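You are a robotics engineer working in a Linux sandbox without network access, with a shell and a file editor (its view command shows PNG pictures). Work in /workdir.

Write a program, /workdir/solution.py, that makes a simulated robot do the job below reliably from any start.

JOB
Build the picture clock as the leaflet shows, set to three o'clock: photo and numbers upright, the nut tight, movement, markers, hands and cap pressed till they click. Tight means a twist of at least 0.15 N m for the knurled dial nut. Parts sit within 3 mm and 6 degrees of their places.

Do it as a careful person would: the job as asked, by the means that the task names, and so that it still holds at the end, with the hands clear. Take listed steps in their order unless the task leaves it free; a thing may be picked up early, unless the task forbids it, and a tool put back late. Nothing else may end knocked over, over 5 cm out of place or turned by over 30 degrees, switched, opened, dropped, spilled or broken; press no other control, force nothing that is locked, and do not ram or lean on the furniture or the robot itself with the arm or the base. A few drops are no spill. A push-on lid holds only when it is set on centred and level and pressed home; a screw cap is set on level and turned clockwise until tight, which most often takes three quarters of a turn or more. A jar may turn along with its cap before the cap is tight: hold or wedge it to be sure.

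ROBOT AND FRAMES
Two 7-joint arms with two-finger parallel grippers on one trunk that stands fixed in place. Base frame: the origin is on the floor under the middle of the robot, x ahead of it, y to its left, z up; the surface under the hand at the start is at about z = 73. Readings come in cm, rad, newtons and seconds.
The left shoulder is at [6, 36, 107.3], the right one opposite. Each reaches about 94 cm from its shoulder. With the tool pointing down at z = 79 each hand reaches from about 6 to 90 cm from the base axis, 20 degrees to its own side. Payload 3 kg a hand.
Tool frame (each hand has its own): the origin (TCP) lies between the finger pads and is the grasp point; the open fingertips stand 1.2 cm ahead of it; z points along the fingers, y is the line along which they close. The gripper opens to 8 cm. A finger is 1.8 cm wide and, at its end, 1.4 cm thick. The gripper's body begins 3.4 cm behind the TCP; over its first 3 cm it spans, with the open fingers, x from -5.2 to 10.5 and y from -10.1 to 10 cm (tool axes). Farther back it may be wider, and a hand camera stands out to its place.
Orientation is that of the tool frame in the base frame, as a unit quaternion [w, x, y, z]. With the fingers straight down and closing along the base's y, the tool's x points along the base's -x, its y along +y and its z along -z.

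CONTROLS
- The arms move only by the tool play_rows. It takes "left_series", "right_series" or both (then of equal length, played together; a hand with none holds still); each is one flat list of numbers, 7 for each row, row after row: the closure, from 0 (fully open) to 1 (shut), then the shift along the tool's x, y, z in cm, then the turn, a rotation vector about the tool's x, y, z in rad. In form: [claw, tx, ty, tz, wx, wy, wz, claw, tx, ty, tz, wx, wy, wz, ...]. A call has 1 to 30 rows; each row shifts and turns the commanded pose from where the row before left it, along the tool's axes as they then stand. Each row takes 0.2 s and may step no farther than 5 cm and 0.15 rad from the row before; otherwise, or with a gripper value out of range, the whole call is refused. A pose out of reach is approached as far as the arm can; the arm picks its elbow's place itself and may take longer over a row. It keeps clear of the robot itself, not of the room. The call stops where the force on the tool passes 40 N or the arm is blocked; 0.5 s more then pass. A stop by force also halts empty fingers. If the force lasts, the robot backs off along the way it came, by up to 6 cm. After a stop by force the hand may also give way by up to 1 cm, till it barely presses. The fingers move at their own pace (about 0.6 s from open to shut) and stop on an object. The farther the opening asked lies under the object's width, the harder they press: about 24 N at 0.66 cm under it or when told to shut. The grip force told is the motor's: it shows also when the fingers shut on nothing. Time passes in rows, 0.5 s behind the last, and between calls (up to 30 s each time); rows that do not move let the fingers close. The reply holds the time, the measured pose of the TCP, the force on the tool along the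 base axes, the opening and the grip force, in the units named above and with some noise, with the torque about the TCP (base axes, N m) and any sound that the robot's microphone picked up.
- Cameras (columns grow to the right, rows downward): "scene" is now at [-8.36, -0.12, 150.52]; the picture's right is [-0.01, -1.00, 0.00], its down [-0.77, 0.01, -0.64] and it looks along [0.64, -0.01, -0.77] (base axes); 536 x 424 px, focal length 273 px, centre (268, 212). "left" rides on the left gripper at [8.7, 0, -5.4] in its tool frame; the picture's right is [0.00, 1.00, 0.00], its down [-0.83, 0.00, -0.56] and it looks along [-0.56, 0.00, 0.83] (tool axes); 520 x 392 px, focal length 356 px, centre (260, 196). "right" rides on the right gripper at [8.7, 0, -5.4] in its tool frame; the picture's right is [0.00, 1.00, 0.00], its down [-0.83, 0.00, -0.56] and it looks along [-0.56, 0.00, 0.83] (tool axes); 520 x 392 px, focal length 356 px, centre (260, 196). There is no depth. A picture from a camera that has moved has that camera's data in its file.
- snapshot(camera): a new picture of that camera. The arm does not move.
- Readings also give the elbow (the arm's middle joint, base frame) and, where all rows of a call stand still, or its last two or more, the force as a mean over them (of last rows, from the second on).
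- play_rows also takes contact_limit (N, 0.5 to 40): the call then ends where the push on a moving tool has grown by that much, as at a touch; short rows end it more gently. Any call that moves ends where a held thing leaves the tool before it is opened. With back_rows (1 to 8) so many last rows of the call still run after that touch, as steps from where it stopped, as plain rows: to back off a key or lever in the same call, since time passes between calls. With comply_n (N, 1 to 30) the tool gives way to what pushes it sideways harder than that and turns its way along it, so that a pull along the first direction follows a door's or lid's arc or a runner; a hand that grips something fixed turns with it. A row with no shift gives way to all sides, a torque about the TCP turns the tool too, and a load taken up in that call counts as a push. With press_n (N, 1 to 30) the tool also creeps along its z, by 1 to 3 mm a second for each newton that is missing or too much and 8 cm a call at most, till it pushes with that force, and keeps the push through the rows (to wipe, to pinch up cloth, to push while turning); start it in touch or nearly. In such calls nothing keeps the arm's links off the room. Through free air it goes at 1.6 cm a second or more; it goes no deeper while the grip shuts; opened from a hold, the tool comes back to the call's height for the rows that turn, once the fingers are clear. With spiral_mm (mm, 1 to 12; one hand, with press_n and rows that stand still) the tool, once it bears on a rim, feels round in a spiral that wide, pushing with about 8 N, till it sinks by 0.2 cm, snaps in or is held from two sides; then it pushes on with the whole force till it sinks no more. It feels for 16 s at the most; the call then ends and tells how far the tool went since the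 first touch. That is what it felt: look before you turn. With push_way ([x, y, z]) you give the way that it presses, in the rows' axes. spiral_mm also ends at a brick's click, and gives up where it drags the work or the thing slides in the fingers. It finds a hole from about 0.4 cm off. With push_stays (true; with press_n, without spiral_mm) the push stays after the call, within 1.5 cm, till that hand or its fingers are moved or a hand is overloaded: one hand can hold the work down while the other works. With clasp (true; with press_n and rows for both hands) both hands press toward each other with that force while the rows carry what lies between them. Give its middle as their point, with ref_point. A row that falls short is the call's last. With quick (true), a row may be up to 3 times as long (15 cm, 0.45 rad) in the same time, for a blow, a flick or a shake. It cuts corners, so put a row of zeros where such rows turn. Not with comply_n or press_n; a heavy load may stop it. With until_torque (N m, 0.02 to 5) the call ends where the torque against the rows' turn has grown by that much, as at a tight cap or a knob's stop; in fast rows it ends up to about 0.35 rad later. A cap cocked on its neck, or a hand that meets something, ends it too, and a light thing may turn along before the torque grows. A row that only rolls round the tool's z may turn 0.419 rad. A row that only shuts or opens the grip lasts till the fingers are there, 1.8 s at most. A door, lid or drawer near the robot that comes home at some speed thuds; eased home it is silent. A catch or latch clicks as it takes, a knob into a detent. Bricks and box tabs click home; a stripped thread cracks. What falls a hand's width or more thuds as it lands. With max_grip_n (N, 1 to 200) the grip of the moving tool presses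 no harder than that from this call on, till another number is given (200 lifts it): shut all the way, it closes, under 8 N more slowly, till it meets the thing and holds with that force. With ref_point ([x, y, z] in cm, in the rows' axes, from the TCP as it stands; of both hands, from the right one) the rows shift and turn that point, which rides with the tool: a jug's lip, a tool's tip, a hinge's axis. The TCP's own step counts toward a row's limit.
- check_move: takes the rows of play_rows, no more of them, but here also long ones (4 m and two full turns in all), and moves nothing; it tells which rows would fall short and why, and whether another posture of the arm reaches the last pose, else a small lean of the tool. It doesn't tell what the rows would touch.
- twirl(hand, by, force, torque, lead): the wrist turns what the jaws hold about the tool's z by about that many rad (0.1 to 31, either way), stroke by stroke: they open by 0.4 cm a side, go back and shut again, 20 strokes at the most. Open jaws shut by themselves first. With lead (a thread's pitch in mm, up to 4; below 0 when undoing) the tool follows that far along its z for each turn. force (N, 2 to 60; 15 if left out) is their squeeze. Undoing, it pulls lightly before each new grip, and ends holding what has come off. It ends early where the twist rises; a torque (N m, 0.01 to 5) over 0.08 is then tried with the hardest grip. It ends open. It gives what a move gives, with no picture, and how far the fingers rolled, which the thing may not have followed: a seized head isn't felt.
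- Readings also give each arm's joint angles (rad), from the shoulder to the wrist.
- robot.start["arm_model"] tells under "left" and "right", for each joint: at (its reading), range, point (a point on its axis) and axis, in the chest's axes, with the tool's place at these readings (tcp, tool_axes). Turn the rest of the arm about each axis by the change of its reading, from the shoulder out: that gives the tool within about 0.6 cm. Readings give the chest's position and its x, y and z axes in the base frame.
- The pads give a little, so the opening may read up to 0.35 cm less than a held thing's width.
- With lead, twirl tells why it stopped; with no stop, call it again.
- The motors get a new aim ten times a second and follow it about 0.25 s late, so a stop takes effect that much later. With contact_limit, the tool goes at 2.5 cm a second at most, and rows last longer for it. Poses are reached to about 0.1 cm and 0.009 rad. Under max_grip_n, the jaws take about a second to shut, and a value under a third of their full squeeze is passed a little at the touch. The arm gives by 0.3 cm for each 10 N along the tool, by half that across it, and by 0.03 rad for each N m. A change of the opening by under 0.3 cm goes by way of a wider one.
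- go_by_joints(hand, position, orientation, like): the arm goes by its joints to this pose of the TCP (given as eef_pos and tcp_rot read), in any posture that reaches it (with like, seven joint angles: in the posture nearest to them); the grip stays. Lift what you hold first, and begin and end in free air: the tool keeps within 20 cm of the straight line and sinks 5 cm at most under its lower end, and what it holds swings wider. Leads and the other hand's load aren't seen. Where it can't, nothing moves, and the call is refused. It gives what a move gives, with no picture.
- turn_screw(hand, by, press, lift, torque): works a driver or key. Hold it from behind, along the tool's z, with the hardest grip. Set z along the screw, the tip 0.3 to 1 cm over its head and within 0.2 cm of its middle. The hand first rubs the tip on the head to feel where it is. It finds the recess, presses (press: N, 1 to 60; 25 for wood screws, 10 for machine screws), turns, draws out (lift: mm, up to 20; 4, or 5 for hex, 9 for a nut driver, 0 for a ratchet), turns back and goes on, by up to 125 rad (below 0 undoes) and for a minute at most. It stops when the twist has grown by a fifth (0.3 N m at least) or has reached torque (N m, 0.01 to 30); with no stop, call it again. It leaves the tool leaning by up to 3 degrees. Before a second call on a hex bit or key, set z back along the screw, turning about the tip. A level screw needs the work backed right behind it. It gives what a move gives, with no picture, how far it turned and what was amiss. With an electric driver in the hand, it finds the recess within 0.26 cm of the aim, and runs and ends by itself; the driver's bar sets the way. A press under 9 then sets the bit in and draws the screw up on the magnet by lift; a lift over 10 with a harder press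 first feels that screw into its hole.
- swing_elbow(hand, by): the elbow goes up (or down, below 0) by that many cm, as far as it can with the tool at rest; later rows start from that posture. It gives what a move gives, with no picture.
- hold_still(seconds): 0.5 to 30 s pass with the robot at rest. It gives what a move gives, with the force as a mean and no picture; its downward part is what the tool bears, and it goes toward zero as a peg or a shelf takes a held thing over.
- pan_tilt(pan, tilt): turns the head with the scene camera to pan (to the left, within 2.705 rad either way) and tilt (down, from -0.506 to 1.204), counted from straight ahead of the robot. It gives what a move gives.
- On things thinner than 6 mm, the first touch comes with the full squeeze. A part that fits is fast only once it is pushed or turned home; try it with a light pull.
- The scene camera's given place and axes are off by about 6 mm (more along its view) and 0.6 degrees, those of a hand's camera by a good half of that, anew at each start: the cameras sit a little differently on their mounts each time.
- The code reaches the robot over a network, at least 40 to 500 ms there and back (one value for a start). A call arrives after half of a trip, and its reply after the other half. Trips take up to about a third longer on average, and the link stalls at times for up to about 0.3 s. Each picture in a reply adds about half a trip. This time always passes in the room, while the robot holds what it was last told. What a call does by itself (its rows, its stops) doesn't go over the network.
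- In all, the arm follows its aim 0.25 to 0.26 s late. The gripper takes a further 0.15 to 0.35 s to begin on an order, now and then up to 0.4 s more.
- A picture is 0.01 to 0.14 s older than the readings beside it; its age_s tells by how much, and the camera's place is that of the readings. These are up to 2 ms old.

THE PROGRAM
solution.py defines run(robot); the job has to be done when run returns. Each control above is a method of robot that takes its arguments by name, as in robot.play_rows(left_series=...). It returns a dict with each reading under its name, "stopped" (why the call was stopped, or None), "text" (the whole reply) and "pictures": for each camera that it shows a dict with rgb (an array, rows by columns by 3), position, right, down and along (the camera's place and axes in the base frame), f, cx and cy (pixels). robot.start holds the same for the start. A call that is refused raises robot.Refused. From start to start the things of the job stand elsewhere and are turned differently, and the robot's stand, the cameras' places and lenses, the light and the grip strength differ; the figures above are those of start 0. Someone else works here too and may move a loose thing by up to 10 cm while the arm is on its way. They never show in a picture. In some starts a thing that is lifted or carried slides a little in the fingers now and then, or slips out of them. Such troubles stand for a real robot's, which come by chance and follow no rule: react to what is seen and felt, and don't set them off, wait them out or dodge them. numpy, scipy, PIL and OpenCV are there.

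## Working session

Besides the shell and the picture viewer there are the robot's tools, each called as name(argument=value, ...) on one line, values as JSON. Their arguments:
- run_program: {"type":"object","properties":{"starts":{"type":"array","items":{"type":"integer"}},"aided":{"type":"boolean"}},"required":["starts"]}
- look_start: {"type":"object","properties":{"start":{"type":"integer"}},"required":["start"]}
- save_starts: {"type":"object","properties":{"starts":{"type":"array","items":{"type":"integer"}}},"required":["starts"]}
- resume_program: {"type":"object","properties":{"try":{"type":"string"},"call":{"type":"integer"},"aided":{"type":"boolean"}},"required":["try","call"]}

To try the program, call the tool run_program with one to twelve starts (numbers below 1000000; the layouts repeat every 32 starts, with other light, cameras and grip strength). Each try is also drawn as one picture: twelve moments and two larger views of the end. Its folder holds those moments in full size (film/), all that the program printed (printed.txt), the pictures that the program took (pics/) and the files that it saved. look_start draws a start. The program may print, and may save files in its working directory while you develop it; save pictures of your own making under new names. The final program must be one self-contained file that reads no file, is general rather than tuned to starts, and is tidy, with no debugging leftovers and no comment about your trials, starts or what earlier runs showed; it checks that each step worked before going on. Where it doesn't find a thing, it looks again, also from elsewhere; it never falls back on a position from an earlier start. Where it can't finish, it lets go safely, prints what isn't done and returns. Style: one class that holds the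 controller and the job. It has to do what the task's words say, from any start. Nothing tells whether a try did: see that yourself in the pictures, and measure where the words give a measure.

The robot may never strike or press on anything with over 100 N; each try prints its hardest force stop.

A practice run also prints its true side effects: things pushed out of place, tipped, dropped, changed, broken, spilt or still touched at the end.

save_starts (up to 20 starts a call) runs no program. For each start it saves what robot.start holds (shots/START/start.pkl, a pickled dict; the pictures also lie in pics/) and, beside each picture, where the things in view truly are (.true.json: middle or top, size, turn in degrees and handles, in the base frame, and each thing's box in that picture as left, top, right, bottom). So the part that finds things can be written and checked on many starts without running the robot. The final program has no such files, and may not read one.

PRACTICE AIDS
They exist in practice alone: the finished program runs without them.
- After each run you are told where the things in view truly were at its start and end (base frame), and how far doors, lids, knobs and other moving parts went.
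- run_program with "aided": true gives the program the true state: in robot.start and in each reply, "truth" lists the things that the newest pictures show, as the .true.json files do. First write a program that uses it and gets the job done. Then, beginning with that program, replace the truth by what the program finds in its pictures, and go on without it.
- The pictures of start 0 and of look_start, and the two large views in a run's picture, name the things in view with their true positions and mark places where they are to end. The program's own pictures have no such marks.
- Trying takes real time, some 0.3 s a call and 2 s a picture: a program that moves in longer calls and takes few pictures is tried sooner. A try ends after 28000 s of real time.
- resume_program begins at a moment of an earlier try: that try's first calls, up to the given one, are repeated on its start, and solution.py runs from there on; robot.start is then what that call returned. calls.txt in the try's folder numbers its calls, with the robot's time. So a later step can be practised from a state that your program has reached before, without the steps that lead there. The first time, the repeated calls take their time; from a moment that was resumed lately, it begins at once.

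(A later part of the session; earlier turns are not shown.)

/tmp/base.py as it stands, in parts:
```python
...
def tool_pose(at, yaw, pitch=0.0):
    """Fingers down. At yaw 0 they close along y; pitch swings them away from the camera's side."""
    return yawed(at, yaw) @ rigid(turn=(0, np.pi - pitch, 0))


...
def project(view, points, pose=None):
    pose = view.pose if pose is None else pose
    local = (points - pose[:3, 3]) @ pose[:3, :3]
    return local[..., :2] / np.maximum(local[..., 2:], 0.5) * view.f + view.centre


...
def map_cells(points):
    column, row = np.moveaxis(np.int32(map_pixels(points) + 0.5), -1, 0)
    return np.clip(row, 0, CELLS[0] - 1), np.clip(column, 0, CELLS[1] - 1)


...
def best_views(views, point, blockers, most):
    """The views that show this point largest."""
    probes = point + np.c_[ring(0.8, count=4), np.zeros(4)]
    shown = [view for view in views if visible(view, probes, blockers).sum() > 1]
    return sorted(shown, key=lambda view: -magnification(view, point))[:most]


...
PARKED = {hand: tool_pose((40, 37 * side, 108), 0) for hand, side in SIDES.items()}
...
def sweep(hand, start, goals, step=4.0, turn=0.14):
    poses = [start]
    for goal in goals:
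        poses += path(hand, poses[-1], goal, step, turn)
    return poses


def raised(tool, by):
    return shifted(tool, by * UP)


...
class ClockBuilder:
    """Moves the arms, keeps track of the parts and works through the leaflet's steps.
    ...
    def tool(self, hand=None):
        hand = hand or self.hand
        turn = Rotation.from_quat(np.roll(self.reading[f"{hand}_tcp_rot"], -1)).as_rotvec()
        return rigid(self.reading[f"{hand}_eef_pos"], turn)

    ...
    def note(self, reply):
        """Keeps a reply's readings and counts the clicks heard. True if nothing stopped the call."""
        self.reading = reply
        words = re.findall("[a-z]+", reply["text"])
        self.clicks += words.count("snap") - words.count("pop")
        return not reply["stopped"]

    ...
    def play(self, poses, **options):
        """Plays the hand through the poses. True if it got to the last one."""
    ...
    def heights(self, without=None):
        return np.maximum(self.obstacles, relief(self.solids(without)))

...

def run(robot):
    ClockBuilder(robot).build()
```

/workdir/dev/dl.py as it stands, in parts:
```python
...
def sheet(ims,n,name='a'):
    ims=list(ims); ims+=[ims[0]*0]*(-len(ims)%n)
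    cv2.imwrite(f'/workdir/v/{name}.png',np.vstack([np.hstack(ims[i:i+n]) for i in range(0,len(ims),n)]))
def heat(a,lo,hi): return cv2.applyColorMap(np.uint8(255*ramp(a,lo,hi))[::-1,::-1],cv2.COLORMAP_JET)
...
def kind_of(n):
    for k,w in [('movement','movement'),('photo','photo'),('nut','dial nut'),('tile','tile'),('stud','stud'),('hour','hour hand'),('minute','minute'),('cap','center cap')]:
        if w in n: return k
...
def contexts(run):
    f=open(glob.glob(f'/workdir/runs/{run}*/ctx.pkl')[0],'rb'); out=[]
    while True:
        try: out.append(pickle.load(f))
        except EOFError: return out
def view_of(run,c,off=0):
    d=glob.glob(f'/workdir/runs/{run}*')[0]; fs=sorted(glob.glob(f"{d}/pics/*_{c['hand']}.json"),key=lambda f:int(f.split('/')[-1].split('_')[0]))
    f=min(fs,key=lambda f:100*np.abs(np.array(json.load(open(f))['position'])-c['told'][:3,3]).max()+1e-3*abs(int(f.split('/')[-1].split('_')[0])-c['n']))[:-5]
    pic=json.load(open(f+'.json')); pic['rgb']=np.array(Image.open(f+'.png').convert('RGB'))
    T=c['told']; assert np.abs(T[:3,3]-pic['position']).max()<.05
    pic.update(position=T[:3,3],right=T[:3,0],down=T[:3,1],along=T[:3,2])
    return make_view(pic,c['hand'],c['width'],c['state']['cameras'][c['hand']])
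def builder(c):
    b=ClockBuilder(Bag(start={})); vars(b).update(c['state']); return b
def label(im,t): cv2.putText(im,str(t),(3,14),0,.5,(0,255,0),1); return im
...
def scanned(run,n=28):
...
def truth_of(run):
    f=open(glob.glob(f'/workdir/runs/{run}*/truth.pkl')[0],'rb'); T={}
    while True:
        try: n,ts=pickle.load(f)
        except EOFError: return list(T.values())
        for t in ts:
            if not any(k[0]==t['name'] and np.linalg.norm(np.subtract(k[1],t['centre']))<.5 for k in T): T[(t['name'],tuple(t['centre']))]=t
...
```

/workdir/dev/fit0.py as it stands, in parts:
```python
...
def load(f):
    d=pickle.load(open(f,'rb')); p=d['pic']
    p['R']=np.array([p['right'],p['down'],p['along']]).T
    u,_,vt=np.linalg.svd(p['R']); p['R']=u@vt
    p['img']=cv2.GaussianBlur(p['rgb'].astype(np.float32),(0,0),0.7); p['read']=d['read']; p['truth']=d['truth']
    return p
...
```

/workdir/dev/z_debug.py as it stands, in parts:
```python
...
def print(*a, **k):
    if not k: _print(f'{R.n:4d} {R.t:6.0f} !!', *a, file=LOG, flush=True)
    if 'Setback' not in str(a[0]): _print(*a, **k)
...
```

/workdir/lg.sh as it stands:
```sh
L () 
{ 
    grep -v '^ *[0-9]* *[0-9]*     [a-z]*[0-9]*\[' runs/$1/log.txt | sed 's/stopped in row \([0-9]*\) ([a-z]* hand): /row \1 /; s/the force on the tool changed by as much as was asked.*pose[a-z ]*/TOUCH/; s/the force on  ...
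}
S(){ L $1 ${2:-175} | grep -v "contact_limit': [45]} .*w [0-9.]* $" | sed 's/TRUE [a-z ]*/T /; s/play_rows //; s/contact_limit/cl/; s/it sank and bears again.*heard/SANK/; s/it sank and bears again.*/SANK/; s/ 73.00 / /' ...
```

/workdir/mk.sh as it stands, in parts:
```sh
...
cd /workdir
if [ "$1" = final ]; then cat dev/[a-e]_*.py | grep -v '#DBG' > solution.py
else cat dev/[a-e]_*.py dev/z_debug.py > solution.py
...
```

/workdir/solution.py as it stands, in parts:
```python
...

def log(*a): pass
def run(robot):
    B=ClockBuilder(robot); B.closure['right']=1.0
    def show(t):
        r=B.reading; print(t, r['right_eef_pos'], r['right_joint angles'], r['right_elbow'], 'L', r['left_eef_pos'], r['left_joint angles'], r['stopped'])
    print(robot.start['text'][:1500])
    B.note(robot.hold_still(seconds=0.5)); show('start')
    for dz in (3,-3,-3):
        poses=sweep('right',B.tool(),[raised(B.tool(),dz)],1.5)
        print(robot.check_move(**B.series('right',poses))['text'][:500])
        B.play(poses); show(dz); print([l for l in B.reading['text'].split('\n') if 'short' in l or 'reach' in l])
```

```bash
cd /workdir; python - <<'E'
s=open('/tmp/base.py').read()
s=s[:s.index('def run(robot):')].replace("#DBG","")
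s+='''
def log(*a): pass
def run(robot):
    B=ClockBuilder(robot); B.closure['left']=1.0; B.hand='left'
    def show(t):
        r=B.reading; h=B.hand; print(t, r['t'], r[h+'_eef_pos'], r[h+'_joint angles'], r[h+'_elbow'], r[h+'_width'], r['stopped'])
    def go(p):
        B.play(sweep(B.hand,B.tool(),[p,p],3)); show('rows')
    def joints(p, like):
        q=np.roll(Rotation.from_matrix(p[:3,:3]).as_quat(),1)
        try:
            B.note(robot.go_by_joints(hand=B.hand,position=[float(v) for v in p[:3,3]],orientation=[float(v) for v in q],like=like)); show('joints'); print('   ',B.reading['text'][:200].replace('\\n',' | '), B.reading['text'][-300:].replace('\\n',' | '))
        except robot.Refused as e: print('refused',e)
    B.note(robot.hold_still(seconds=0.5)); show('start')
    go(raised(B.tool(),16))
    go(tool_pose((54,24,102),-0.3))
    joints(tool_pose((62,22,100),-0.3),[0.25,0.25,0,2.0,0,0.9,0])
    go(tool_pose((42.4,0,82),-1.67,0.5))
    go(tool_pose((42.4,0,100),-1.0,0))
    go(PARKED['left'])
    joints(tool_pose((62,22,100),-0.3),[0.25,0.25,0,2.0,0,0.9,0])
    go(tool_pose((76,15,86),-1.0,0))
    go(tool_pose((42.4,0,90),-1.0,0))
    go(tool_pose((62,22,100),-0.3))
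    joints(PARKED['left'],[0,-0.7,0,2.6,0,1.3,0])
    go(tool_pose((76,15,86),-1.0,0))
    go(PARKED['left'])
    go(tool_pose((76,15,86),-1.0,0))
    go(PARKED['left'])
    go(tool_pose((76,35,86),-1.0,0))
    joints(tool_pose((62,22,100),-0.3),[0.25,0.25,0,2.0,0,0.9,0])
'''
open('solution.py','w').write(s)
E
```

```text
(no output)
```

resume_program(try="021_start56", call=317)

```text
start 56: the program ran to its end; ended at 692 s after 18 calls; force stops 0; side effects: pc mark12 is still touched; picture: runs/023_start56/film.png
truly, at the start (base frame, cm): square clock case middle [66.7, -5.0, 74.8], turned -92.0 degrees; lake photo dial middle [40.1, -2.4, 73.7], turned -174.0 degrees; clock movement middle [55.2, -27.1, 76.1], turned 148.0 degrees; knurled dial nut middle [69.0, -30.8, 73.4], turned 135.0 degrees; number twelve tile middle [76.8, 14.8, 73.8], turned 144.0 degrees; number three tile middle [66.6, 30.6, 74.7], turned -90.0 degrees; number six tile middle [77.5, 27.7, 73.8], turned -146.0 degrees; number nine tile middle [82.7, 34.3, 73.8], turned -55.0 degrees; round hour stud middle [49.9, 12.2, 73.8], turned 177.0 degrees; round hour stud middle [49.3, 18.0, 73.8], turned -145.0 degrees; round hour stud middle [55.4, 14.4, 74.7], turned -90.0 degrees; round hour stud middle [50.5, 7.6, 73.8], turned -174.0 degrees; round hour stud middle [56.2, 38.4, 73.8], turned 38.0 degrees; round hour stud middle [43.1, 23.3, 73.8], turned 158.0 degrees; round hour stud middle [61.1, 35.9, 73.8], turned -3.0 degrees; round hour stud middle [78.0, 8.6, 73.8], turned -47.0 degrees
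truly, at the end (base frame, cm): square clock case middle [66.7, -5.1, 74.8], turned -91.0 degrees; lake photo dial middle [65.4, -5.0, 76.0], turned -91.0 degrees; clock movement middle [64.7, -5.0, 76.7], turned -91.0 degrees; knurled dial nut middle [65.4, -5.0, 77.1], turned 166.0 degrees; number twelve tile middle [61.8, 22.1, 98.6], turned -18.0 degrees; number three tile middle [42.0, -0.4, 73.8], turned 28.0 degrees; number six tile middle [57.6, -4.8, 76.7], turned -91.0 degrees; number nine tile middle [65.6, 2.8, 76.7], turned -92.0 degrees; round hour stud middle [49.9, 12.2, 73.8], turned 177.0 degrees; round hour stud middle [49.3, 18.0, 73.8], turned -145.0 degrees; round hour stud middle [55.3, 14.1, 74.7], turned -89.0 degrees; round hour stud middle [50.5, 7.6, 73.8], turned -174.0 degrees; round hour stud middle [56.2, 38.4, 73.8], turned 38.0 degrees; round hour stud middle [43.1, 23.3, 73.8], turned 158.0 degrees; round hour stud middle [61.1, 35.9, 73.8], turned -3.0 degrees; round hour stud middle [78.0, 8.6, 73.8], turned -47.0 degrees
_joint angles: [-0.717, -1.258, 0.73, 2.731, 0.684, 1.573, -0.187] | right_elbow: [-11.48, -13.02, 122.68] | chest position: [0.0, 0.0, 107.3] | chest axes: [[1.0, -0.0001, 0.0], [0.0001, 1.0, 0.0], [0.0, 0.0, 1.0]] | head pan, tilt: [0.079, 0.892]
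rows 661.6 [75.89, 15.13, 86.08] [0.264, 0.803, 0.037, 1.414, -0.044, 0.923, -0.684] [33.17, 28.34, 123.45] 2.46 None
rows 665.0 [42.45, 0.03, 89.79] [0.572, 0.173, 0.202, 2.354, -0.049, 0.618, -0.192] [16.22, 27.25, 136.53] 2.46 None
rows 668.0 [61.85, 21.92, 100.41] [0.297, 0.152, -0.051, 2.056, 0.003, 0.929, -0.061] [18.56, 32.34, 137.12] 2.46 None
joints 670.1 [39.95, 37.02, 107.98] [-0.105, -0.672, 0.07, 2.67, 0.045, 1.141, -0.07] [-6.85, 34.12, 137.14] 2.46 None
    t: 670.1 | left_eef_pos: [39.95, 37.02, 107.98] | left_tcp_rot: [0.0, 0.0, 1.0, 0.001] | left_contact_force: [0.1, 0.2, 0.4] | left_wrist_torque: [0.02, -0.03, 0.02] | left_width: 2.46 | left_grasp_force: 44.3 | le 0.02, 0.03] | right_width: 3.41 | right_grasp_force: 0.1 | right_joint angles: [-0.717, -1.258, 0.73, 2.731, 0.684, 1.571, -0.187] | right_elbow: [-11.48, -13.02, 122.68] | chest position: [-0.02, 0.0, 107.3] | chest axes: [[1.0, 0.0002, 0.0], [-0.0002, 1.0, 0.0], [0.0, 0.0, 1.0]] | head pan, tilt: [0.079, 0.892]
rows 674.2 [75.93, 15.15, 86.19] [0.133, 0.815, 0.206, 1.408, -0.185, 0.934, -0.616] [34.16, 30.51, 123.04] 2.46 None
rows 678.2 [40.16, 36.58, 108.07] [-0.091, -0.663, 0.068, 2.663, 0.044, 1.143, -0.054] [-7.07, 34.36, 137.32] 2.46 None
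rows 682.2 [75.94, 14.99, 85.97] [0.141, 0.819, 0.197, 1.407, -0.178, 0.932, -0.611] [33.81, 30.21, 123.02] 2.46 None
rows 686.2 [40.21, 37.36, 108.04] [-0.117, -0.66, 0.068, 2.662, 0.051, 1.143, -0.086] [-6.51, 33.88, 137.35] 2.46 None
rows 690.0 [76.08, 34.84, 85.93] [-0.066, 0.716, 0.099, 1.58, -0.091, 0.845, -0.934] [32.85, 36.94, 125.53] 2.46 None
joints 691.9 [61.92, 22.03, 100.01] [0.304, 0.161, -0.059, 2.054, 0.01, 0.927, -0.061] [18.5, 32.63, 137.26] 2.46 None
    t: 691.9 | left_eef_pos: [61.92, 22.03, 100.01] | left_tcp_rot: [0.0, 0.15, 0.989, 0.001] | left_contact_force: [-0.3, 0.1, -0.2] | left_wrist_torque: [0.0, -0.03, 0.01] | left_width: 2.46 | left_grasp_force: 44. .0, -0.02] | right_width: 3.41 | right_grasp_force: 0.1 | right_joint angles: [-0.714, -1.257, 0.728, 2.731, 0.682, 1.569, -0.185] | right_elbow: [-11.57, -13.45, 122.87] | chest position: [-0.02, 0.0, 107.3] | chest axes: [[1.0, 0.0, 0.0001], [0.0, 1.0, 0.0], [-0.0001, 0.0, 1.0]] | head pan, tilt: [0.079, 0.892]
```

```bash
cd /workdir; grep -v "^    t:" runs/023_start56/printed.txt | cut -c1-170 | head -12
```

```text
start 639.3 [42.3, -0.61, 78.35] [2.857, -1.726, -1.628, 1.95, -1.719, 2.047, 0.016] [38.05, 36.72, 101.8] 2.46 None
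rows 640.2 [42.43, -0.56, 81.91] [2.857, -1.721, -1.555, 1.96, -1.686, 2.114, 0.016] [38.46, 36.77, 102.81] 2.46 None
rows 643.8 [53.69, 24.1, 101.95] [1.969, -1.435, -1.26, 2.217, -1.271, 1.73, 0.787] [25.24, 61.57, 114.01] 2.46 None
joints 647.5 [62.01, 22.02, 100.02] [0.351, 0.164, -0.11, 2.049, 0.019, 0.93, -0.07] [18.66, 32.31, 137.01] 2.46 None
rows 651.1 [42.48, -0.04, 82.18] [0.084, 0.438, 0.696, 2.416, 0.997, 0.161, -1.946] [24.68, 29.13, 132.97] 2.46 None
rows 653.7 [42.4, 0.06, 99.89] [0.576, -0.017, 0.202, 2.288, 0.0, 0.871, -0.229] [11.56, 30.48, 138.87] 2.46 None
rows 657.1 [39.39, 36.92, 107.73] [0.117, -0.698, -0.131, 2.691, -0.093, 1.141, 0.059] [-7.82, 38.93, 136.74] 2.46 None
joints 659.5 [62.06, 21.99, 100.0] [0.281, 0.164, -0.038, 2.049, 0.014, 0.929, -0.063] [18.74, 32.52, 137.12] 2.46 None
rows 661.6 [75.89, 15.13, 86.08] [0.264, 0.803, 0.037, 1.414, -0.044, 0.923, -0.684] [33.17, 28.34, 123.45] 2.46 None
rows 665.0 [42.45, 0.03, 89.79] [0.572, 0.173, 0.202, 2.354, -0.049, 0.618, -0.192] [16.22, 27.25, 136.53] 2.46 None
rows 668.0 [61.85, 21.92, 100.41] [0.297, 0.152, -0.051, 2.056, 0.003, 0.929, -0.061] [18.56, 32.34, 137.12] 2.46 None
joints 670.1 [39.95, 37.02, 107.98] [-0.105, -0.672, 0.07, 2.67, 0.045, 1.141, -0.07] [-6.85, 34.12, 137.14] 2.46 None
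```

```bash
cd /workdir; . lg.sh; S 021_start40 210 | sed -n '/STEP stud 6/,$p' | grep -v "fits\|  case \[" | cut -c1-200 | head -120
```

```text
 462    920 STEP stud 6 real 632 cpu 92
 463    920   check_move left hand would fall short: row 4, 5 (row 4: joint 1 at its end (1 is at the shoulder); short by 5.4 cm and 0.087 rad; another posture of the arm reaches the last pose)
 464    920   check_move left hand would fall short: row 5, 6 (row 5: joint 1 at its end (1 is at the shoulder); short by 5.2 cm and 0.244 rad; another posture of the arm reaches the last pose)
 465    920   check_move left hand would fall short: row 4, 5 (row 4: joint 1 at its end (1 is at the shoulder); short by 5.4 cm and 0.052 rad; another posture of the arm reaches the last pose)
 466    920   check_move left hand would fall short: row 4, 5 (row 4: joint 1 at its end (1 is at the shoulder); short by 5.4 cm and 0.07 rad; another posture of the arm reaches the last pose)
 467    920   choose stud[70.36 39.44 h-0.7 l0.0] m0.59 left aside cost 2.9 open 2.8 [70.36 39.44 75.28 y-76 p-0] -> [43.80 -1.00 75.28 y-106 p-0]
 470    929     {'cl': 5} pos [70.55, 39.46, 79.12] F [0.3, -0.7, 0.7] w 2.83 row 9 TOUCH
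 471    929   inspect None stud[70.32 39.40 h-0.7 l0.0] m0.73 d[-0.05 -0.04  0.  ] r[0. 0. 0.] T [70.3, 39.5, 73.8] y-150.0 t0
 471    929 !! Setback: the part is not where it was
 471    929 FREE
 472    932 STEP stud 6 real 640 cpu 95
 472    932   search [70.32 39.4  74.25]
 478    940     new ['stud[70.36 39.42 h-0.4 l0.0] m0.57'] gone []
 479    940   check_move left hand would fall short: row 6, 7 (row 6: joint 1 at its end (1 is at the shoulder); short by 5.4 cm and 0.175 rad; another posture of the arm reaches the last pose)
 480    940   check_move left hand would fall short: row 6, 7 (row 6: joint 1 at its end (1 is at the shoulder); short by 5.6 cm and 0.244 rad; another posture of the arm reaches the last pose)
 481    940   check_move left hand would fall short: row 6, 7 (row 6: joint 1 at its end (1 is at the shoulder); short by 5.5 cm and 0.157 rad; another posture of the arm reaches the last pose)
 482    940   check_move left hand would fall short: row 5, 6 (row 5: joint 1 at its end (1 is at the shoulder); short by 5.4 cm and 0.192 rad; another posture of the arm reaches the last pose)
 483    940   choose stud[70.36 39.42 h-0.4 l0.0] m0.57 left aside cost 2.9 open 2.8 [70.36 39.42 75.28 y-75 p-0] -> [43.80 -1.00 75.28 y-105 p-0]
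 486    951     {'cl': 5} pos [70.36, 39.51, 79.04] F [-0.4, 0.0, 0.2] w 2.76 row 9 TOUCH
 487    951   inspect None stud[70.32 39.41 h-0.4 l0.0] m0.73 d[-0.04 -0.01  0.  ] r[0. 0. 0.] T [70.3, 39.5, 73.8] y-150.0 t0
 487    951 !! Setback: the part is not where it was
 487    951 FREE
 488    954 STEP stud 6 real 655 cpu 99
 488    954   search [70.32 39.41 74.25]
 494    962     new ['stud[70.33 39.44 h-1.3 l0.0] m0.58'] gone []
 495    962   check_move left hand would fall short: row 6, 7 (row 6: joint 1 at its end (1 is at the shoulder); short by 5.6 cm and 0.105 rad; another posture of the arm reaches the last pose)
 496    962   check_move left hand would fall short: row 7, 8 (row 7: joint 1 at its end (1 is at the shoulder); short by 5.3 cm and 0.244 rad; another posture of the arm reaches the last pose)
 497    962   check_move left hand would fall short: row 5, 6 (row 5: joint 1 at its end (1 is at the shoulder); short by 5.3 cm and 0.262 rad; another posture of the arm reaches the last pose)
 498    962   check_move left hand would fall short: row 6, 7 (row 6: joint 1 at its end (1 is at the shoulder); short by 5.6 cm and 0.087 rad; another posture of the arm reaches the last pose)
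 499    962   choose stud[70.33 39.44 h-1.3 l0.0] m0.58 left aside cost 2.9 open 2.8 [70.33 39.44 75.28 y-76 p-0] -> [43.80 -1.00 75.28 y-106 p-0]
 502    974     {'cl': 5} pos [70.4, 39.27, 78.41] F [0.4, -0.7, 0.8] w 2.84 row 10 TOUCH
 503    974   inspect None stud[70.30 39.39 h-1.3 l0.0] m0.74 d[-0.03 -0.05  0.  ] r[0. 0. 0.] T [70.3, 39.5, 73.8] y-150.0 t0
 503    974 !! Setback: the part is not where it was
 503    974 FREE
 504    976 STEP stud 6 real 672 cpu 104
 504    976   search [70.3  39.39 74.25]
 510    984     new ['stud[70.33 39.44 h-1.0 l0.0] m0.59'] gone []
 511    984   check_move left hand would fall short: row 6, 7 (row 6: joint 1 at its end (1 is at the shoulder); short by 5.5 cm and 0.175 rad; another posture of the arm reaches the last pose)
 512    984   check_move left hand would fall short: row 6, 7 (row 6: joint 1 at its end (1 is at the shoulder); short by 5.7 cm and 0.262 rad; another posture of the arm reaches the last pose)
 513    984   check_move left hand would fall short: row 5, 6 (row 5: joint 1 at its end (1 is at the shoulder); short by 5.5 cm and 0.052 rad; another posture of the arm reaches the last pose)
 514    984   check_move left hand would fall short: row 7, 8 (row 7: joint 1 at its end (1 is at the shoulder); short by 6.7 cm and 0.192 rad; another posture of the arm reaches the last pose)
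 515    984   choose stud[70.33 39.44 h-1.0 l0.0] m0.59 left aside cost 2.9 open 2.8 [70.33 39.44 75.28 y-76 p-0] -> [43.80 -1.00 75.28 y-106 p-0]
 518    997     {'cl': 5} pos [70.34, 39.45, 78.43] F [0.2, -0.2, 1.6] w 2.81 row 10 TOUCH
 519    997   inspect None stud[70.32 39.41 h-1.0 l0.0] m0.73 d[-0.01 -0.03  0.  ] r[0. 0. 0.] T [70.3, 39.5, 73.8] y-150.0 t0
 519    997 !! Setback: the part is not where it was
 519    997 FREE
 520   1000 STEP stud 6 real 690 cpu 108
 520   1000   search [70.32 39.41 74.25]
 526   1008     new ['stud[70.34 39.46 h-1.4 l0.0] m0.60'] gone []
 527   1008   check_move left hand would fall short: row 6, 7 (row 6: joint 1 at its end (1 is at the shoulder); short by 5.7 cm and 0.105 rad; another posture of the arm reaches the last pose)
 528   1008   check_move left hand would fall short: row 7, 8 (row 7: joint 1 at its end (1 is at the shoulder); short by 5.4 cm and 0.262 rad; another posture of the arm reaches the last pose)
 529   1008   check_move left hand would fall short: row 5, 6 (row 5: joint 1 at its end (1 is at the shoulder); short by 5.4 cm and 0.262 rad; another posture of the arm reaches the last pose)
 530   1008   check_move left hand would fall short: row 7, 8 (row 7: joint 1 at its end (1 is at the shoulder); short by 6.6 cm and 0.175 rad; another posture of the arm reaches the last pose)
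 531   1008   choose stud[70.34 39.46 h-1.4 l0.0] m0.60 left aside cost 2.9 open 2.8 [70.34 39.46 75.28 y-76 p-0] -> [43.80 -1.00 75.28 y-106 p-0]
 534   1019     {'cl': 5} pos [70.46, 39.35, 79.1] F [0.1, 0.2, 0.9] w 2.76 row 8 TOUCH
 535   1019   inspect None stud[70.32 39.38 h-1.4 l0.0] m0.73 d[-0.02 -0.07  0.  ] r[0. 0. 0.] T [70.3, 39.5, 73.8] y-150.0 t0
 535   1019 !! Setback: the part is not where it was
 535   1019 FREE
 536   1021 STEP stud 6 real 704 cpu 112
 536   1021   search [70.32 39.38 74.25]
 542   1029     new ['stud[70.35 39.45 h-0.9 l0.0] m0.60'] gone []
 543   1029   check_move left hand would fall short: row 6, 7 (row 6: joint 1 at its end (1 is at the shoulder); short by 5.5 cm and 0.175 rad; another posture of the arm reaches the last pose)
 544   1029   check_move left hand would fall short: row 6, 7 (row 6: joint 1 at its end (1 is at the shoulder); short by 5.6 cm and 0.262 rad; another posture of the arm reaches the last pose)
 545   1029   check_move left hand would fall short: row 5, 6 (row 5: joint 1 at its end (1 is at the shoulder); short by 5.5 cm and 0.052 rad; another posture of the arm reaches the last pose)
 546   1029   check_move left hand would fall short: row 6, 7 (row 6: joint 1 at its end (1 is at the shoulder); short by 5.8 cm and 0.087 rad; another posture of the arm reaches the last pose)
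 547   1029   choose stud[70.35 39.45 h-0.9 l0.0] m0.60 left aside cost 2.9 open 2.8 [70.35 39.45 75.28 y-76 p-0] -> [43.80 -1.00 75.28 y-106 p-0]
 550   1041     {'cl': 5} pos [70.3, 39.64, 78.67] F [-0.6, -0.5, 0.8] w 2.8 row 9 TOUCH
 551   1041   inspect None stud[70.32 39.41 h-0.9 l0.0] m0.73 d[-0.02 -0.04  0.  ] r[0. 0. 0.] T [70.3, 39.5, 73.8] y-150.0 t0
 551   1041 !! Setback: the part is not where it was
 551   1041 FREE
 552   1043 STEP stud 6 real 720 cpu 116
 552   1043   search [70.32 39.41 74.25]
 558   1051     new ['stud[70.34 39.44 h-1.6 l0.0] m0.57'] gone []
 559   1051   check_move left hand would fall short: row 6, 7 (row 6: joint 1 at its end (1 is at the shoulder); short by 5.4 cm and 0.105 rad; another posture of the arm reaches the last pose)
 560   1051   check_move left hand would fall short: row 7, 8 (row 7: joint 1 at its end (1 is at the shoulder); short by 5.1 cm and 0.244 rad; another posture of the arm reaches the last pose)
 561   1051   check_move left hand would fall short: row 5, 6 (row 5: joint 1 at its end (1 is at the shoulder); short by 5.1 cm and 0.175 rad; another posture of the arm reaches the last pose)
 562   1051   check_move left hand would fall short: row 6, 7 (row 6: joint 1 at its end (1 is at the shoulder); short by 5.4 cm and 0.07 rad; another posture of the arm reaches the last pose)
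 563   1051   choose stud[70.34 39.44 h-1.6 l0.0] m0.57 left aside cost 2.9 open 2.8 [70.34 39.44 75.28 y-77 p-0] -> [43.80 -1.00 75.28 y-107 p-0]
 566   1063     {'cl': 5} pos [70.48, 39.25, 78.42] F [0.8, 0.0, 1.1] w 2.8 row 11 TOUCH
 567   1063   inspect None stud[70.32 39.40 h-1.6 l0.0] m0.75 d[-0.02 -0.04  0.  ] r[0. 0. 0.] T [70.3, 39.5, 73.8] y-150.0 t0
 567   1063 !! Setback: the part is not where it was
 567   1063 FREE
 568   1065 STEP stud 6 real 738 cpu 120
 568   1065   search [70.32 39.4  74.25]
 574   1073     new ['stud[70.34 39.44 h-1.1 l0.0] m0.60'] gone []
 575   1073   check_move left hand would fall short: row 6, 7 (row 6: joint 1 at its end (1 is at the shoulder); short by 5.5 cm and 0.175 rad; another posture of the arm reaches the last pose)
 576   1073   check_move left hand would fall short: row 6, 7 (row 6: joint 1 at its end (1 is at the shoulder); short by 5.6 cm and 0.262 rad; another posture of the arm reaches the last pose)
 577   1073   check_move left hand would fall short: row 6, 7 (row 6: joint 1 at its end (1 is at the shoulder); short by 5.5 cm and 0.157 rad; another posture of the arm reaches the last pose)
 578   1073   check_move left hand would fall short: row 6, 7 (row 6: joint 1 at its end (1 is at the shoulder); short by 6.3 cm and 0.14 rad; another posture of the arm reaches the last pose)
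 579   1073   choose stud[70.34 39.44 h-1.1 l0.0] m0.60 left aside cost 2.9 open 2.8 [70.34 39.44 75.28 y-76 p-0] -> [43.80 -1.00 75.28 y-106 p-0]
 582   1084     {'cl': 5} pos [70.39, 39.59, 78.72] F [-0.2, -0.1, 1.8] w 2.82 row 9 TOUCH
 583   1084   inspect None stud[70.32 39.40 h-1.1 l0.0] m0.73 d[-0.02 -0.04  0.  ] r[0. 0. 0.] T [70.3, 39.5, 73.8] y-150.0 t0
 583   1084 !! Setback: the part is not where it was
 583   1084 FREE
 584   1086 STEP stud 6 real 758 cpu 123
 584   1086   search [70.32 39.4  74.25]
 590   1095     new ['stud[70.33 39.44 h-1.0 l0.0] m0.57'] gone []
 591   1095   check_move left hand would fall short: row 7, 8 (row 7: joint 1 at its end (1 is at the shoulder); short by 5.6 cm and 0.175 rad; another posture of the arm reaches the last pose)
 592   1095   check_move left hand would fall short: row 7, 8 (row 7: joint 1 at its end (1 is at the shoulder); short by 5.6 cm and 0.244 rad; another posture of the arm reaches the last pose)
 593   1095   check_move left hand would fall short: row 6, 7 (row 6: joint 1 at its end (1 is at the shoulder); short by 5.8 cm and 0.07 rad; another posture of the arm reaches the last pose)
 594   1095   check_move left hand would fall short: row 7, 8 (row 7: joint 1 at its end (1 is at the shoulder); short by 6.7 cm and 0.192 rad; another posture of the arm reaches the last pose)
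 595   1095   choose stud[70.33 39.44 h-1.0 l0.0] m0.57 left aside cost 2.9 open 2.8 [70.33 39.44 75.28 y-76 p-0] -> [43.80 -1.00 75.28 y-106 p-0]
 598   1106     {'cl': 5} pos [70.43, 39.48, 78.44] F [-0.3, 0.5, 1.0] w 2.77 row 10 TOUCH
 599   1106   inspect None stud[70.31 39.40 h-1.0 l0.0] m0.77 d[-0.02 -0.04  0.  ] r[0. 0. 0.] T [70.3, 39.5, 73.8] y-150.0 t0
 599   1106 !! Setback: the part is not where it was
 599   1106 FREE
 600   1109 STEP stud 6 real 775 cpu 127
 600   1109   search [70.31 39.4  74.25]
 606   1117     new ['stud[70.33 39.41 h-0.3 l0.0] m0.58'] gone []
 607   1117   check_move left hand would fall short: row 6, 7 (row 6: joint 1 at its end (1 is at the shoulder); short by 5.5 cm and 0.175 rad; another posture of the arm reaches the last pose)
 608   1117   check_move left hand would fall short: row 6, 7 (row 6: joint 1 at its end (1 is at the shoulder); short by 5.6 cm and 0.244 rad; another posture of the arm reaches the last pose)
 609   1117   check_move left hand would fall short: row 6, 7 (row 6: joint 1 at its end (1 is at the shoulder); short by 5.5 cm and 0.157 rad; another posture of the arm reaches the last pose)
 610   1117   check_move left hand would fall short: row 5, 6 (row 5: joint 1 at its end (1 is at the shoulder); short by 5.4 cm and 0.192 rad; another posture of the arm reaches the last pose)
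 611   1117   choose stud[70.33 39.41 h-0.3 l0.0] m0.58 left aside cost 2.9 open 2.8 [70.33 39.41 75.28 y-75 p-0] -> [43.80 -1.00 75.28 y-105 p-0]
 614   1129     {'cl': 5} pos [70.36, 39.38, 78.38] F [-0.1, -0.3, 0.7] w 2.84 row 11 TOUCH
 615   1129   inspect None stud[70.31 39.40 h-0.3 l0.0] m0.75 d[-0.02 -0.01  0.  ] r[0. 0. 0.] T [70.3, 39.5, 73.8] y-150.0 t0
 615   1129 !! Setback: the part is not where it was
 615   1129 FREE
 616   1131 STEP stud 6 real 792 cpu 131
 616   1131   search [70.31 39.4  74.25]
```

```bash
cd /workdir; ls runs/021_start40/pics | sed -n '1,3p'; ls runs/021_start40/pics | grep -E "^(46[5-9]|47[0-9])"; cat dev/dl.py
```

```text
000_left.json
000_left.png
000_right.json
467_right.json
467_right.png
475_right.json
475_right.png
import os; os.environ['OMP_NUM_THREADS']='1'; os.environ['OPENBLAS_NUM_THREADS']='1'
import glob,pickle,json,time,sys
for f in sorted(glob.glob('/workdir/dev/[a-e]_*.py')): exec(compile(open(f).read(),f,'exec'))
cv2.setNumThreads(1)
log=dp=true_near=pp=tp=pt=lambda *a: ""
np.set_printoptions(precision=3,suppress=True,linewidth=170)
STARTS=[32,33,35,41,42,43,49,54,56,58,59,61]
def survey(s):
    S=pickle.load(open(sorted(glob.glob(f'/workdir/runs/*_start{s}/survey.pkl'))[-1],'rb'))
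    cams={h:Bag(fault=np.eye(4),wood=wood_hue([v['pic'] for v in S if v['hand']==h])) for h in ('left','right')}
    V=[make_view(v['pic'],v['hand'],v['read'][v['hand']+'_width'],cams[v['hand']]) for v in S]
    T={}
    for v in S:
        for t in v['truth'] or []: T[(t['name'],tuple(t['centre']))]=t
    return V,list(T.values()),cams
def old(f,hand,cam,width=8.0): return make_view(pickle.load(open(f,'rb'))['pic'],hand,width,cam)
def show(view,items,k=2,box=None,gamma=.8):
    im=cv2.resize(view.rgb[...,::-1],None,fx=k,fy=k,interpolation=cv2.INTER_CUBIC); im=np.uint8(255*(im/255.)**gamma); mid=None
    for m,p in items:
        e=trace(view,SHAPES[m] if isinstance(m,str) else m,p)
        for u,v in e.pixels: cv2.circle(im,(int(round((u+.5)*k-.5)),int(round((v+.5)*k-.5))),1 if k>2.5 else 0,(0,0,255),-1)
        if mid is None: mid=project(view,carry(p,(SHAPES[m] if isinstance(m,str) else m).middle))*k
    if box: im=cv2.getRectSubPix(im,(box,box),(float(mid[0]),float(mid[1])))
    return im
def sheet(ims,n,name='a'):
    ims=list(ims); ims+=[ims[0]*0]*(-len(ims)%n)
    cv2.imwrite(f'/workdir/v/{name}.png',np.vstack([np.hstack(ims[i:i+n]) for i in range(0,len(ims),n)]))
def heat(a,lo,hi): return cv2.applyColorMap(np.uint8(255*ramp(a,lo,hi))[::-1,::-1],cv2.COLORMAP_JET)
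def boards(s):
    V,T,cams=survey(s); f=f'/workdir/v/b{s}.pkl'
    if os.path.exists(f):
        case,rack,faults=pickle.load(open(f,'rb'))
        for h in cams: cams[h].fault=faults[h]
        for v in V: aim_view(v,faults[v.hand])
    else:
        case=find_board(V,list(TILE_HOLES.values())+STUD_HOLES,CASE_TOP,QUARTER)
        rack=find_board(V,RACK_ROUND_HOLES+RACK_SQUARE_HOLES,RACK_TOP,np.pi)
        case,rack=calibrate(V,[(SHAPES['case face'],case),(SHAPES['rack'],rack)],cams)
        case=upright_case(V,case)
        rack=max((rack,rack@yawed((0,0,0),np.pi)),key=lambda p:agreement(V,SHAPES['rack'],p))
        pickle.dump((case,rack,{h:cams[h].fault for h in cams}),open(f,'wb'))
    return V,T,cams,case,rack

def kind_of(n):
    for k,w in [('movement','movement'),('photo','photo'),('nut','dial nut'),('tile','tile'),('stud','stud'),('hour','hour hand'),('minute','minute'),('cap','center cap')]:
        if w in n: return k
def centre(p): return carry(p.pose,SHAPES[p.kind].middle)
def socks(case,rack): return np.vstack([carry(P,np.c_[H,np.zeros(len(H))])[:,:2] for P,H in [(case,list(TILE_HOLES.values())+STUD_HOLES),(rack,RACK_ROUND_HOLES+RACK_SQUARE_HOLES)]])
def judge(P,T):
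    used=set(); good=[]; errs=[]
    for t in T:
        k=kind_of(t['name'])
        if not k: continue
        d=[np.hypot(*(centre(p)[:2]-t['centre'][:2])) for p in P]; i=int(np.argmin(d)); p=P[i]
        if d[i]>(3 if k in('hour','minute','movement') else 1.2): print('   MISS',k,t['centre'],t.get('tilt')); continue
        used.add(i); per={'tile':90,'photo':90}.get(k,360); dy=0 if k in('stud','nut','cap') or t['tilt']>5 else wrap(np.degrees(heading(p.pose))-t['yaw'],per)
        if p.kind!=k or abs(np.degrees(lean(p.pose))-t['tilt'])>8 or d[i]>.25 or abs(dy)>4: print('   BAD',k,t['centre'],t['tilt'],'->',p.kind,round(np.degrees(lean(p.pose))),round(d[i],2),round(dy),round(p.merit,2),p.views,getattr(p,'rivals',''))
        else: good.append(p.merit); errs.append(d[i])
    print('   extra',[(p.kind,round(np.degrees(lean(p.pose))),*map(round,centre(p)[:2]),round(float(p.merit),2)) for i,p in enumerate(P) if i not in used])
    print('   good',len(good),np.sort(good)[:4].round(2),'err',np.max(errs).round(2))
from PIL import Image
def contexts(run):
    f=open(glob.glob(f'/workdir/runs/{run}*/ctx.pkl')[0],'rb'); out=[]
    while True:
        try: out.append(pickle.load(f))
        except EOFError: return out
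def view_of(run,c,off=0):
    d=glob.glob(f'/workdir/runs/{run}*')[0]; fs=sorted(glob.glob(f"{d}/pics/*_{c['hand']}.json"),key=lambda f:int(f.split('/')[-1].split('_')[0]))
    f=min(fs,key=lambda f:100*np.abs(np.array(json.load(open(f))['position'])-c['told'][:3,3]).max()+1e-3*abs(int(f.split('/')[-1].split('_')[0])-c['n']))[:-5]
    pic=json.load(open(f+'.json')); pic['rgb']=np.array(Image.open(f+'.png').convert('RGB'))
    T=c['told']; assert np.abs(T[:3,3]-pic['position']).max()<.05
    pic.update(position=T[:3,3],right=T[:3,0],down=T[:3,1],along=T[:3,2])
    return make_view(pic,c['hand'],c['width'],c['state']['cameras'][c['hand']])
def builder(c):
    b=ClockBuilder(Bag(start={})); vars(b).update(c['state']); return b
def label(im,t): cv2.putText(im,str(t),(3,14),0,.5,(0,255,0),1); return im
def scan_of(run,n=28):
    d=glob.glob(f'/workdir/runs/{run}*')[0]; P=[]
    for f in [f for f in sorted(glob.glob(d+'/pics/*.json'),key=lambda f:int(f.split('/')[-1].split('_')[0])) if '/000_' not in f and 'true' not in f][:n]:
        pic=json.load(open(f)); pic['rgb']=np.array(Image.open(f[:-5]+'.png').convert('RGB')); P.append(('left' if 'left' in f else 'right',pic))
    cams={h:Bag(fault=np.eye(4),wood=wood_hue([p for k,p in P[:28] if k==h])) for h in SIDES}
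    return [make_view(p,h,8,cams[h]) for h,p in P],cams
def scanned(run,n=28):
    V,cams=scan_of(run,n); b=ClockBuilder(Bag(start={})); b.cameras=cams; f=f'/workdir/v/sc{run}.pkl'
    if os.path.exists(f):
        b.case,b.rack,b.cameras=pickle.load(open(f,'rb')); b.steps=leaflet_steps(b.case)
        for v in V: aim_view(v,b.cameras[v.hand].fault)
    else:
        b.find_boards(V[:28]); pickle.dump((b.case,b.rack,b.cameras),open(f,'wb'))
        for v in V: aim_view(v,b.cameras[v.hand].fault)
    return V,b

def truth_of(run):
    f=open(glob.glob(f'/workdir/runs/{run}*/truth.pkl')[0],'rb'); T={}
    while True:
        try: n,ts=pickle.load(f)
        except EOFError: return list(T.values())
        for t in ts:
            if not any(k[0]==t['name'] and np.linalg.norm(np.subtract(k[1],t['centre']))<.5 for k in T): T[(t['name'],tuple(t['centre']))]=t
NEW=[40,44,45,46,47,48,50,51,52,53,55,57]
def mapped(s):
    b=ClockBuilder(Bag(start={})); f=f'/workdir/v/m{s}.pkl'
    if os.path.exists(f): b.case,b.rack,b.walls,b.obstacles,b.loose=pickle.load(open(f,'rb'))
    else:
        if s in STARTS:
            V,T,b.cameras,b.case,b.rack=boards(s); b.steps=leaflet_steps(b.case)
        else: V,b=scanned(f'020_start{s}'); T=truth_of(f'020_start{s}')
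        b.walls=find_walls(V,b.boards()); b.take_stock(V,relief(b.boards()[:1])==0); b.obstacles=find_obstacles(V,b.boards(),b.loose,b.walls)
        pickle.dump((b.case,b.rack,b.walls,b.obstacles,b.loose),open(f,'wb'))
        for p in b.loose: p.views=0
        print(s); judge(b.loose,T)
    b.steps=leaflet_steps(b.case); return b
```

```bash
cd /workdir; cat > dev/q30.py <<'E'
exec(open('/workdir/dev/dl.py').read())
run='021_start40'; C=[c for c in contexts(run) if 466<c['n']<479]
ims=[]
for c in C:
    v=view_of(run,c); ims.append(label(cv2.resize(v.rgb[...,::-1],None,fx=1,fy=1),f"{c['n']} {c['stage']}"))
W,O=map(np.float32,pickle.load(open(sorted(glob.glob(f'/workdir/runs/{run}/maps*.pkl'))[0],'rb')))
b=builder(C[0]); b.obstacles=O; H=b.heights()
r0,c0=map_cells(np.array([50,20.])); r1,c1=map_cells(np.array([89,72.]))
h=heat(H[r0:r1,c0:c1],0,8); ims.append(cv2.resize(h,(520,392),interpolation=cv2.INTER_NEAREST))
sheet(ims,3)
print([ (t['name'],t['centre'],t.get('size')) for t in truth_of(run) if not kind_of(t['name'])])
E
timeout 100 python dev/q30.py
```

```text
[('square clock case', [69.3, -3.0, 74.8], [20.0, 22.6, 3.6]), ('marker rack', [66.0, 22.5, 73.8], [21.2, 16.4, 1.6]), ('picture clock leaflet', [94.2, 2.6, 86.3], [42.0, 19.3, 26.5]), ('short candle', [66.0, 39.5, 77.4], [2.2, 2.2, 8.8]), ('short candle', [75.0, 39.5, 77.4], [2.2, 2.2, 8.8]), ('candle cup', [57.0, 39.5, 74.7], [3.2, 3.2, 3.4]), ('drip pan', [66.0, 47.5, 73.5], [5.0, 5.0, 1.1]), ('round foot', [57.0, 47.5, 73.9], [5.0, 5.0, 1.8]), ('finial foot', [57.0, 55.5, 73.9], [5.6, 5.6, 1.7]), ('finial ball', [75.0, 47.5, 75.5], [5.6, 5.6, 5.0]), ('square clock case', [69.2, -3.5, 74.8], [20.0, 22.6, 3.6]), ('short candle', [65.5, 39.4, 77.5], [2.2, 2.2, 8.8]), ('vase spindle', [75.0, 55.5, 75.6],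 [3.5, 3.5, 5.2]), ('drip pan', [57.0, 64.5, 73.5], [5.0, 5.0, 1.1])]
```

View /workdir/v/a.png

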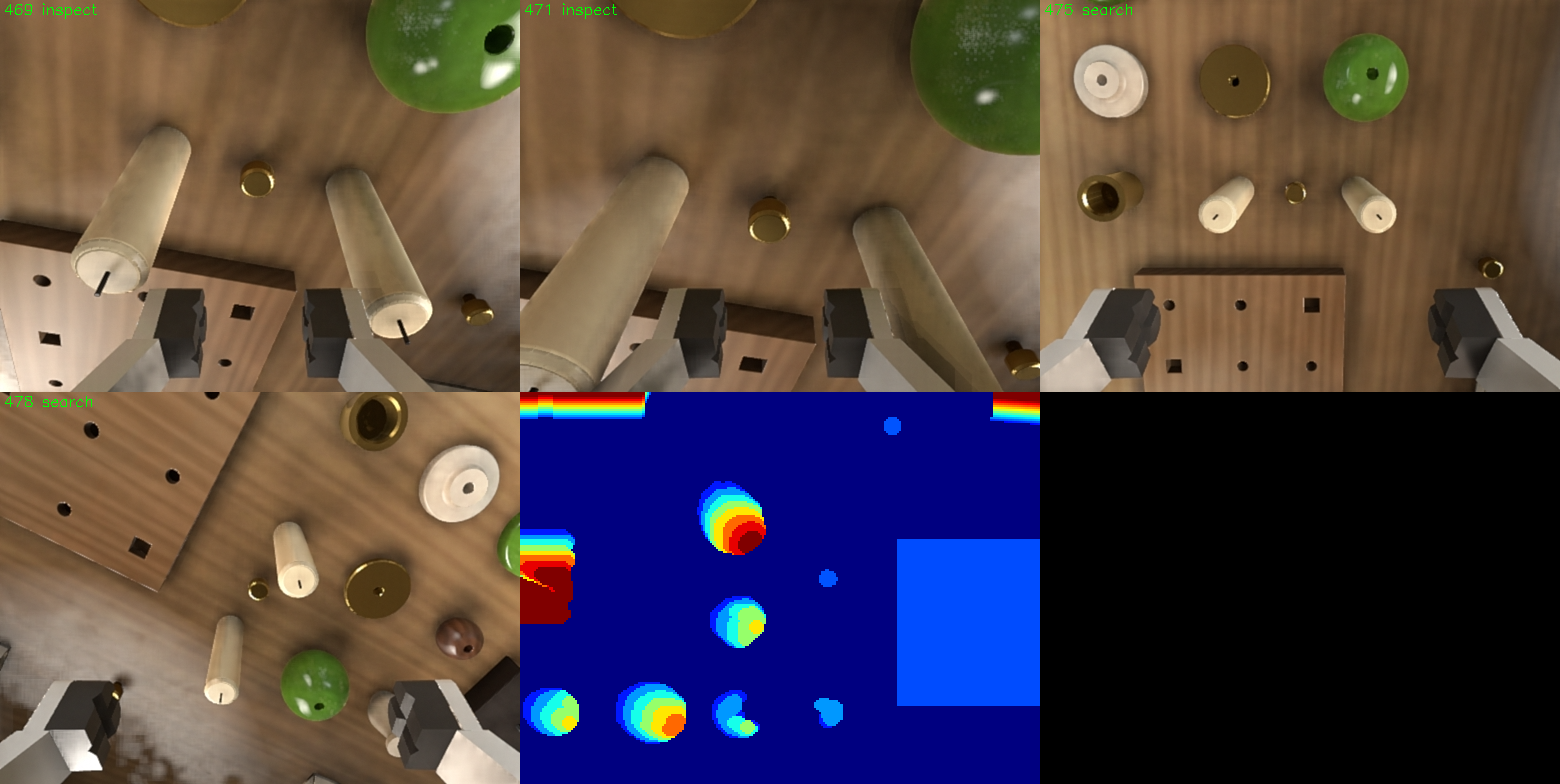

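```bash
cd /workdir; cat > dev/q31.py <<'E'
exec(open('/workdir/dev/dl.py').read())
ims=[]
for s in map(int,sys.argv[1:]):
    run=f'020_start{s}'; V,b=scanned(run); T=[t for t in truth_of(run) if 'candle' in t['name'] and 'cup' not in t['name'] and 'leaflet' not in t['name']]
    print(s,[(t['name'],t['centre'],t['size']) for t in T], [c.wood for c in b.cameras.values()])
    if not T: continue
    p=np.array(T[0]['centre'])
    for v in best_views(V,p,[],12)[::3]:
        px=project(v,p); c=(float(px[0]),float(px[1]))
        a=cv2.getRectSubPix(v.rgb[...,::-1].copy(),(190,130),c); m=cv2.getRectSubPix(np.dstack([v.paint[...,0]]*3),(190,130),c)
        ims+= [label(a,s),m]
sheet(ims,8)
E
timeout 300 python dev/q31.py 40 44 45 46 47 48 50 51 52 53 55 57
```

```text
40 [('short candle', [66.0, 39.5, 77.4], [2.2, 2.2, 8.8]), ('short candle', [75.0, 39.5, 77.4], [2.2, 2.2, 8.8])] [array([0.244, 0.363], dtype=float32), array([0.231, 0.35 ], dtype=float32)]
44 [('short candle', [66.0, 24.5, 77.4], [2.2, 2.2, 8.8]), ('short candle', [75.0, 24.5, 77.4], [2.2, 2.2, 8.8])] [array([0.213, 0.26 ], dtype=float32), array([0.181, 0.232], dtype=float32)]
45 [('short candle', [66.0, 24.5, 77.4], [2.2, 2.2, 8.8]), ('short candle', [75.0, 24.5, 77.4], [2.2, 2.2, 8.8])] [array([0.238, 0.235], dtype=float32), array([0.253, 0.243], dtype=float32)]
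46 [('short candle', [70.0, 29.5, 77.4], [2.2, 2.2, 8.8]), ('short candle', [61.0, 29.5, 77.4], [2.2, 2.2, 8.8])] [array([0.25 , 0.333], dtype=float32), array([0.245, 0.339], dtype=float32)]
47 [('short candle', [66.0, 19.5, 77.4], [2.2, 2.2, 8.8]), ('short candle', [75.0, 19.5, 77.4], [2.2, 2.2, 8.8])] [array([0.207, 0.304], dtype=float32), array([0.227, 0.326], dtype=float32)]
48 [('short candle', [61.0, 24.5, 77.4], [2.2, 2.2, 8.8]), ('short candle', [70.0, 24.5, 77.4], [2.2, 2.2, 8.8])] [array([0.226, 0.315], dtype=float32), array([0.213, 0.32 ], dtype=float32)]
50 [('short candle', [70.0, 19.5, 77.4], [2.2, 2.2, 8.8]), ('short candle', [61.0, 19.5, 77.4], [2.2, 2.2, 8.8])] [array([0.208, 0.265], dtype=float32), array([0.268, 0.302], dtype=float32)]
51 [('short candle', [61.0, 39.5, 77.4], [2.2, 2.2, 8.8]), ('short candle', [70.0, 39.5, 77.4], [2.2, 2.2, 8.8])] [array([0.255, 0.303], dtype=float32), array([0.262, 0.3  ], dtype=float32)]
52 [('short candle', [66.0, 29.5, 77.4], [2.2, 2.2, 8.8]), ('short candle', [75.0, 29.5, 77.4], [2.2, 2.2, 8.8])] [array([0.192, 0.2  ], dtype=float32), array([0.192, 0.165], dtype=float32)]
53 [('short candle', [71.0, 29.5, 77.4], [2.2, 2.2, 8.8]), ('short candle', [80.0, 29.5, 77.4], [2.2, 2.2, 8.8])] [array([0.151, 0.157], dtype=float32), array([0.173, 0.168], dtype=float32)]
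55 [('short candle', [61.0, 29.5, 77.4], [2.2, 2.2, 8.8]), ('short candle', [70.0, 29.5, 77.4], [2.2, 2.2, 8.8])] [array([0.232, 0.251], dtype=float32), array([0.137, 0.181], dtype=float32)]
57 [('short candle', [66.0, 24.5, 77.4], [2.2, 2.2, 8.8]), ('short candle', [75.0, 24.5, 77.4], [2.2, 2.2, 8.8])] [array([0.254, 0.296], dtype=float32), array([0.216, 0.298], dtype=float32)]
```

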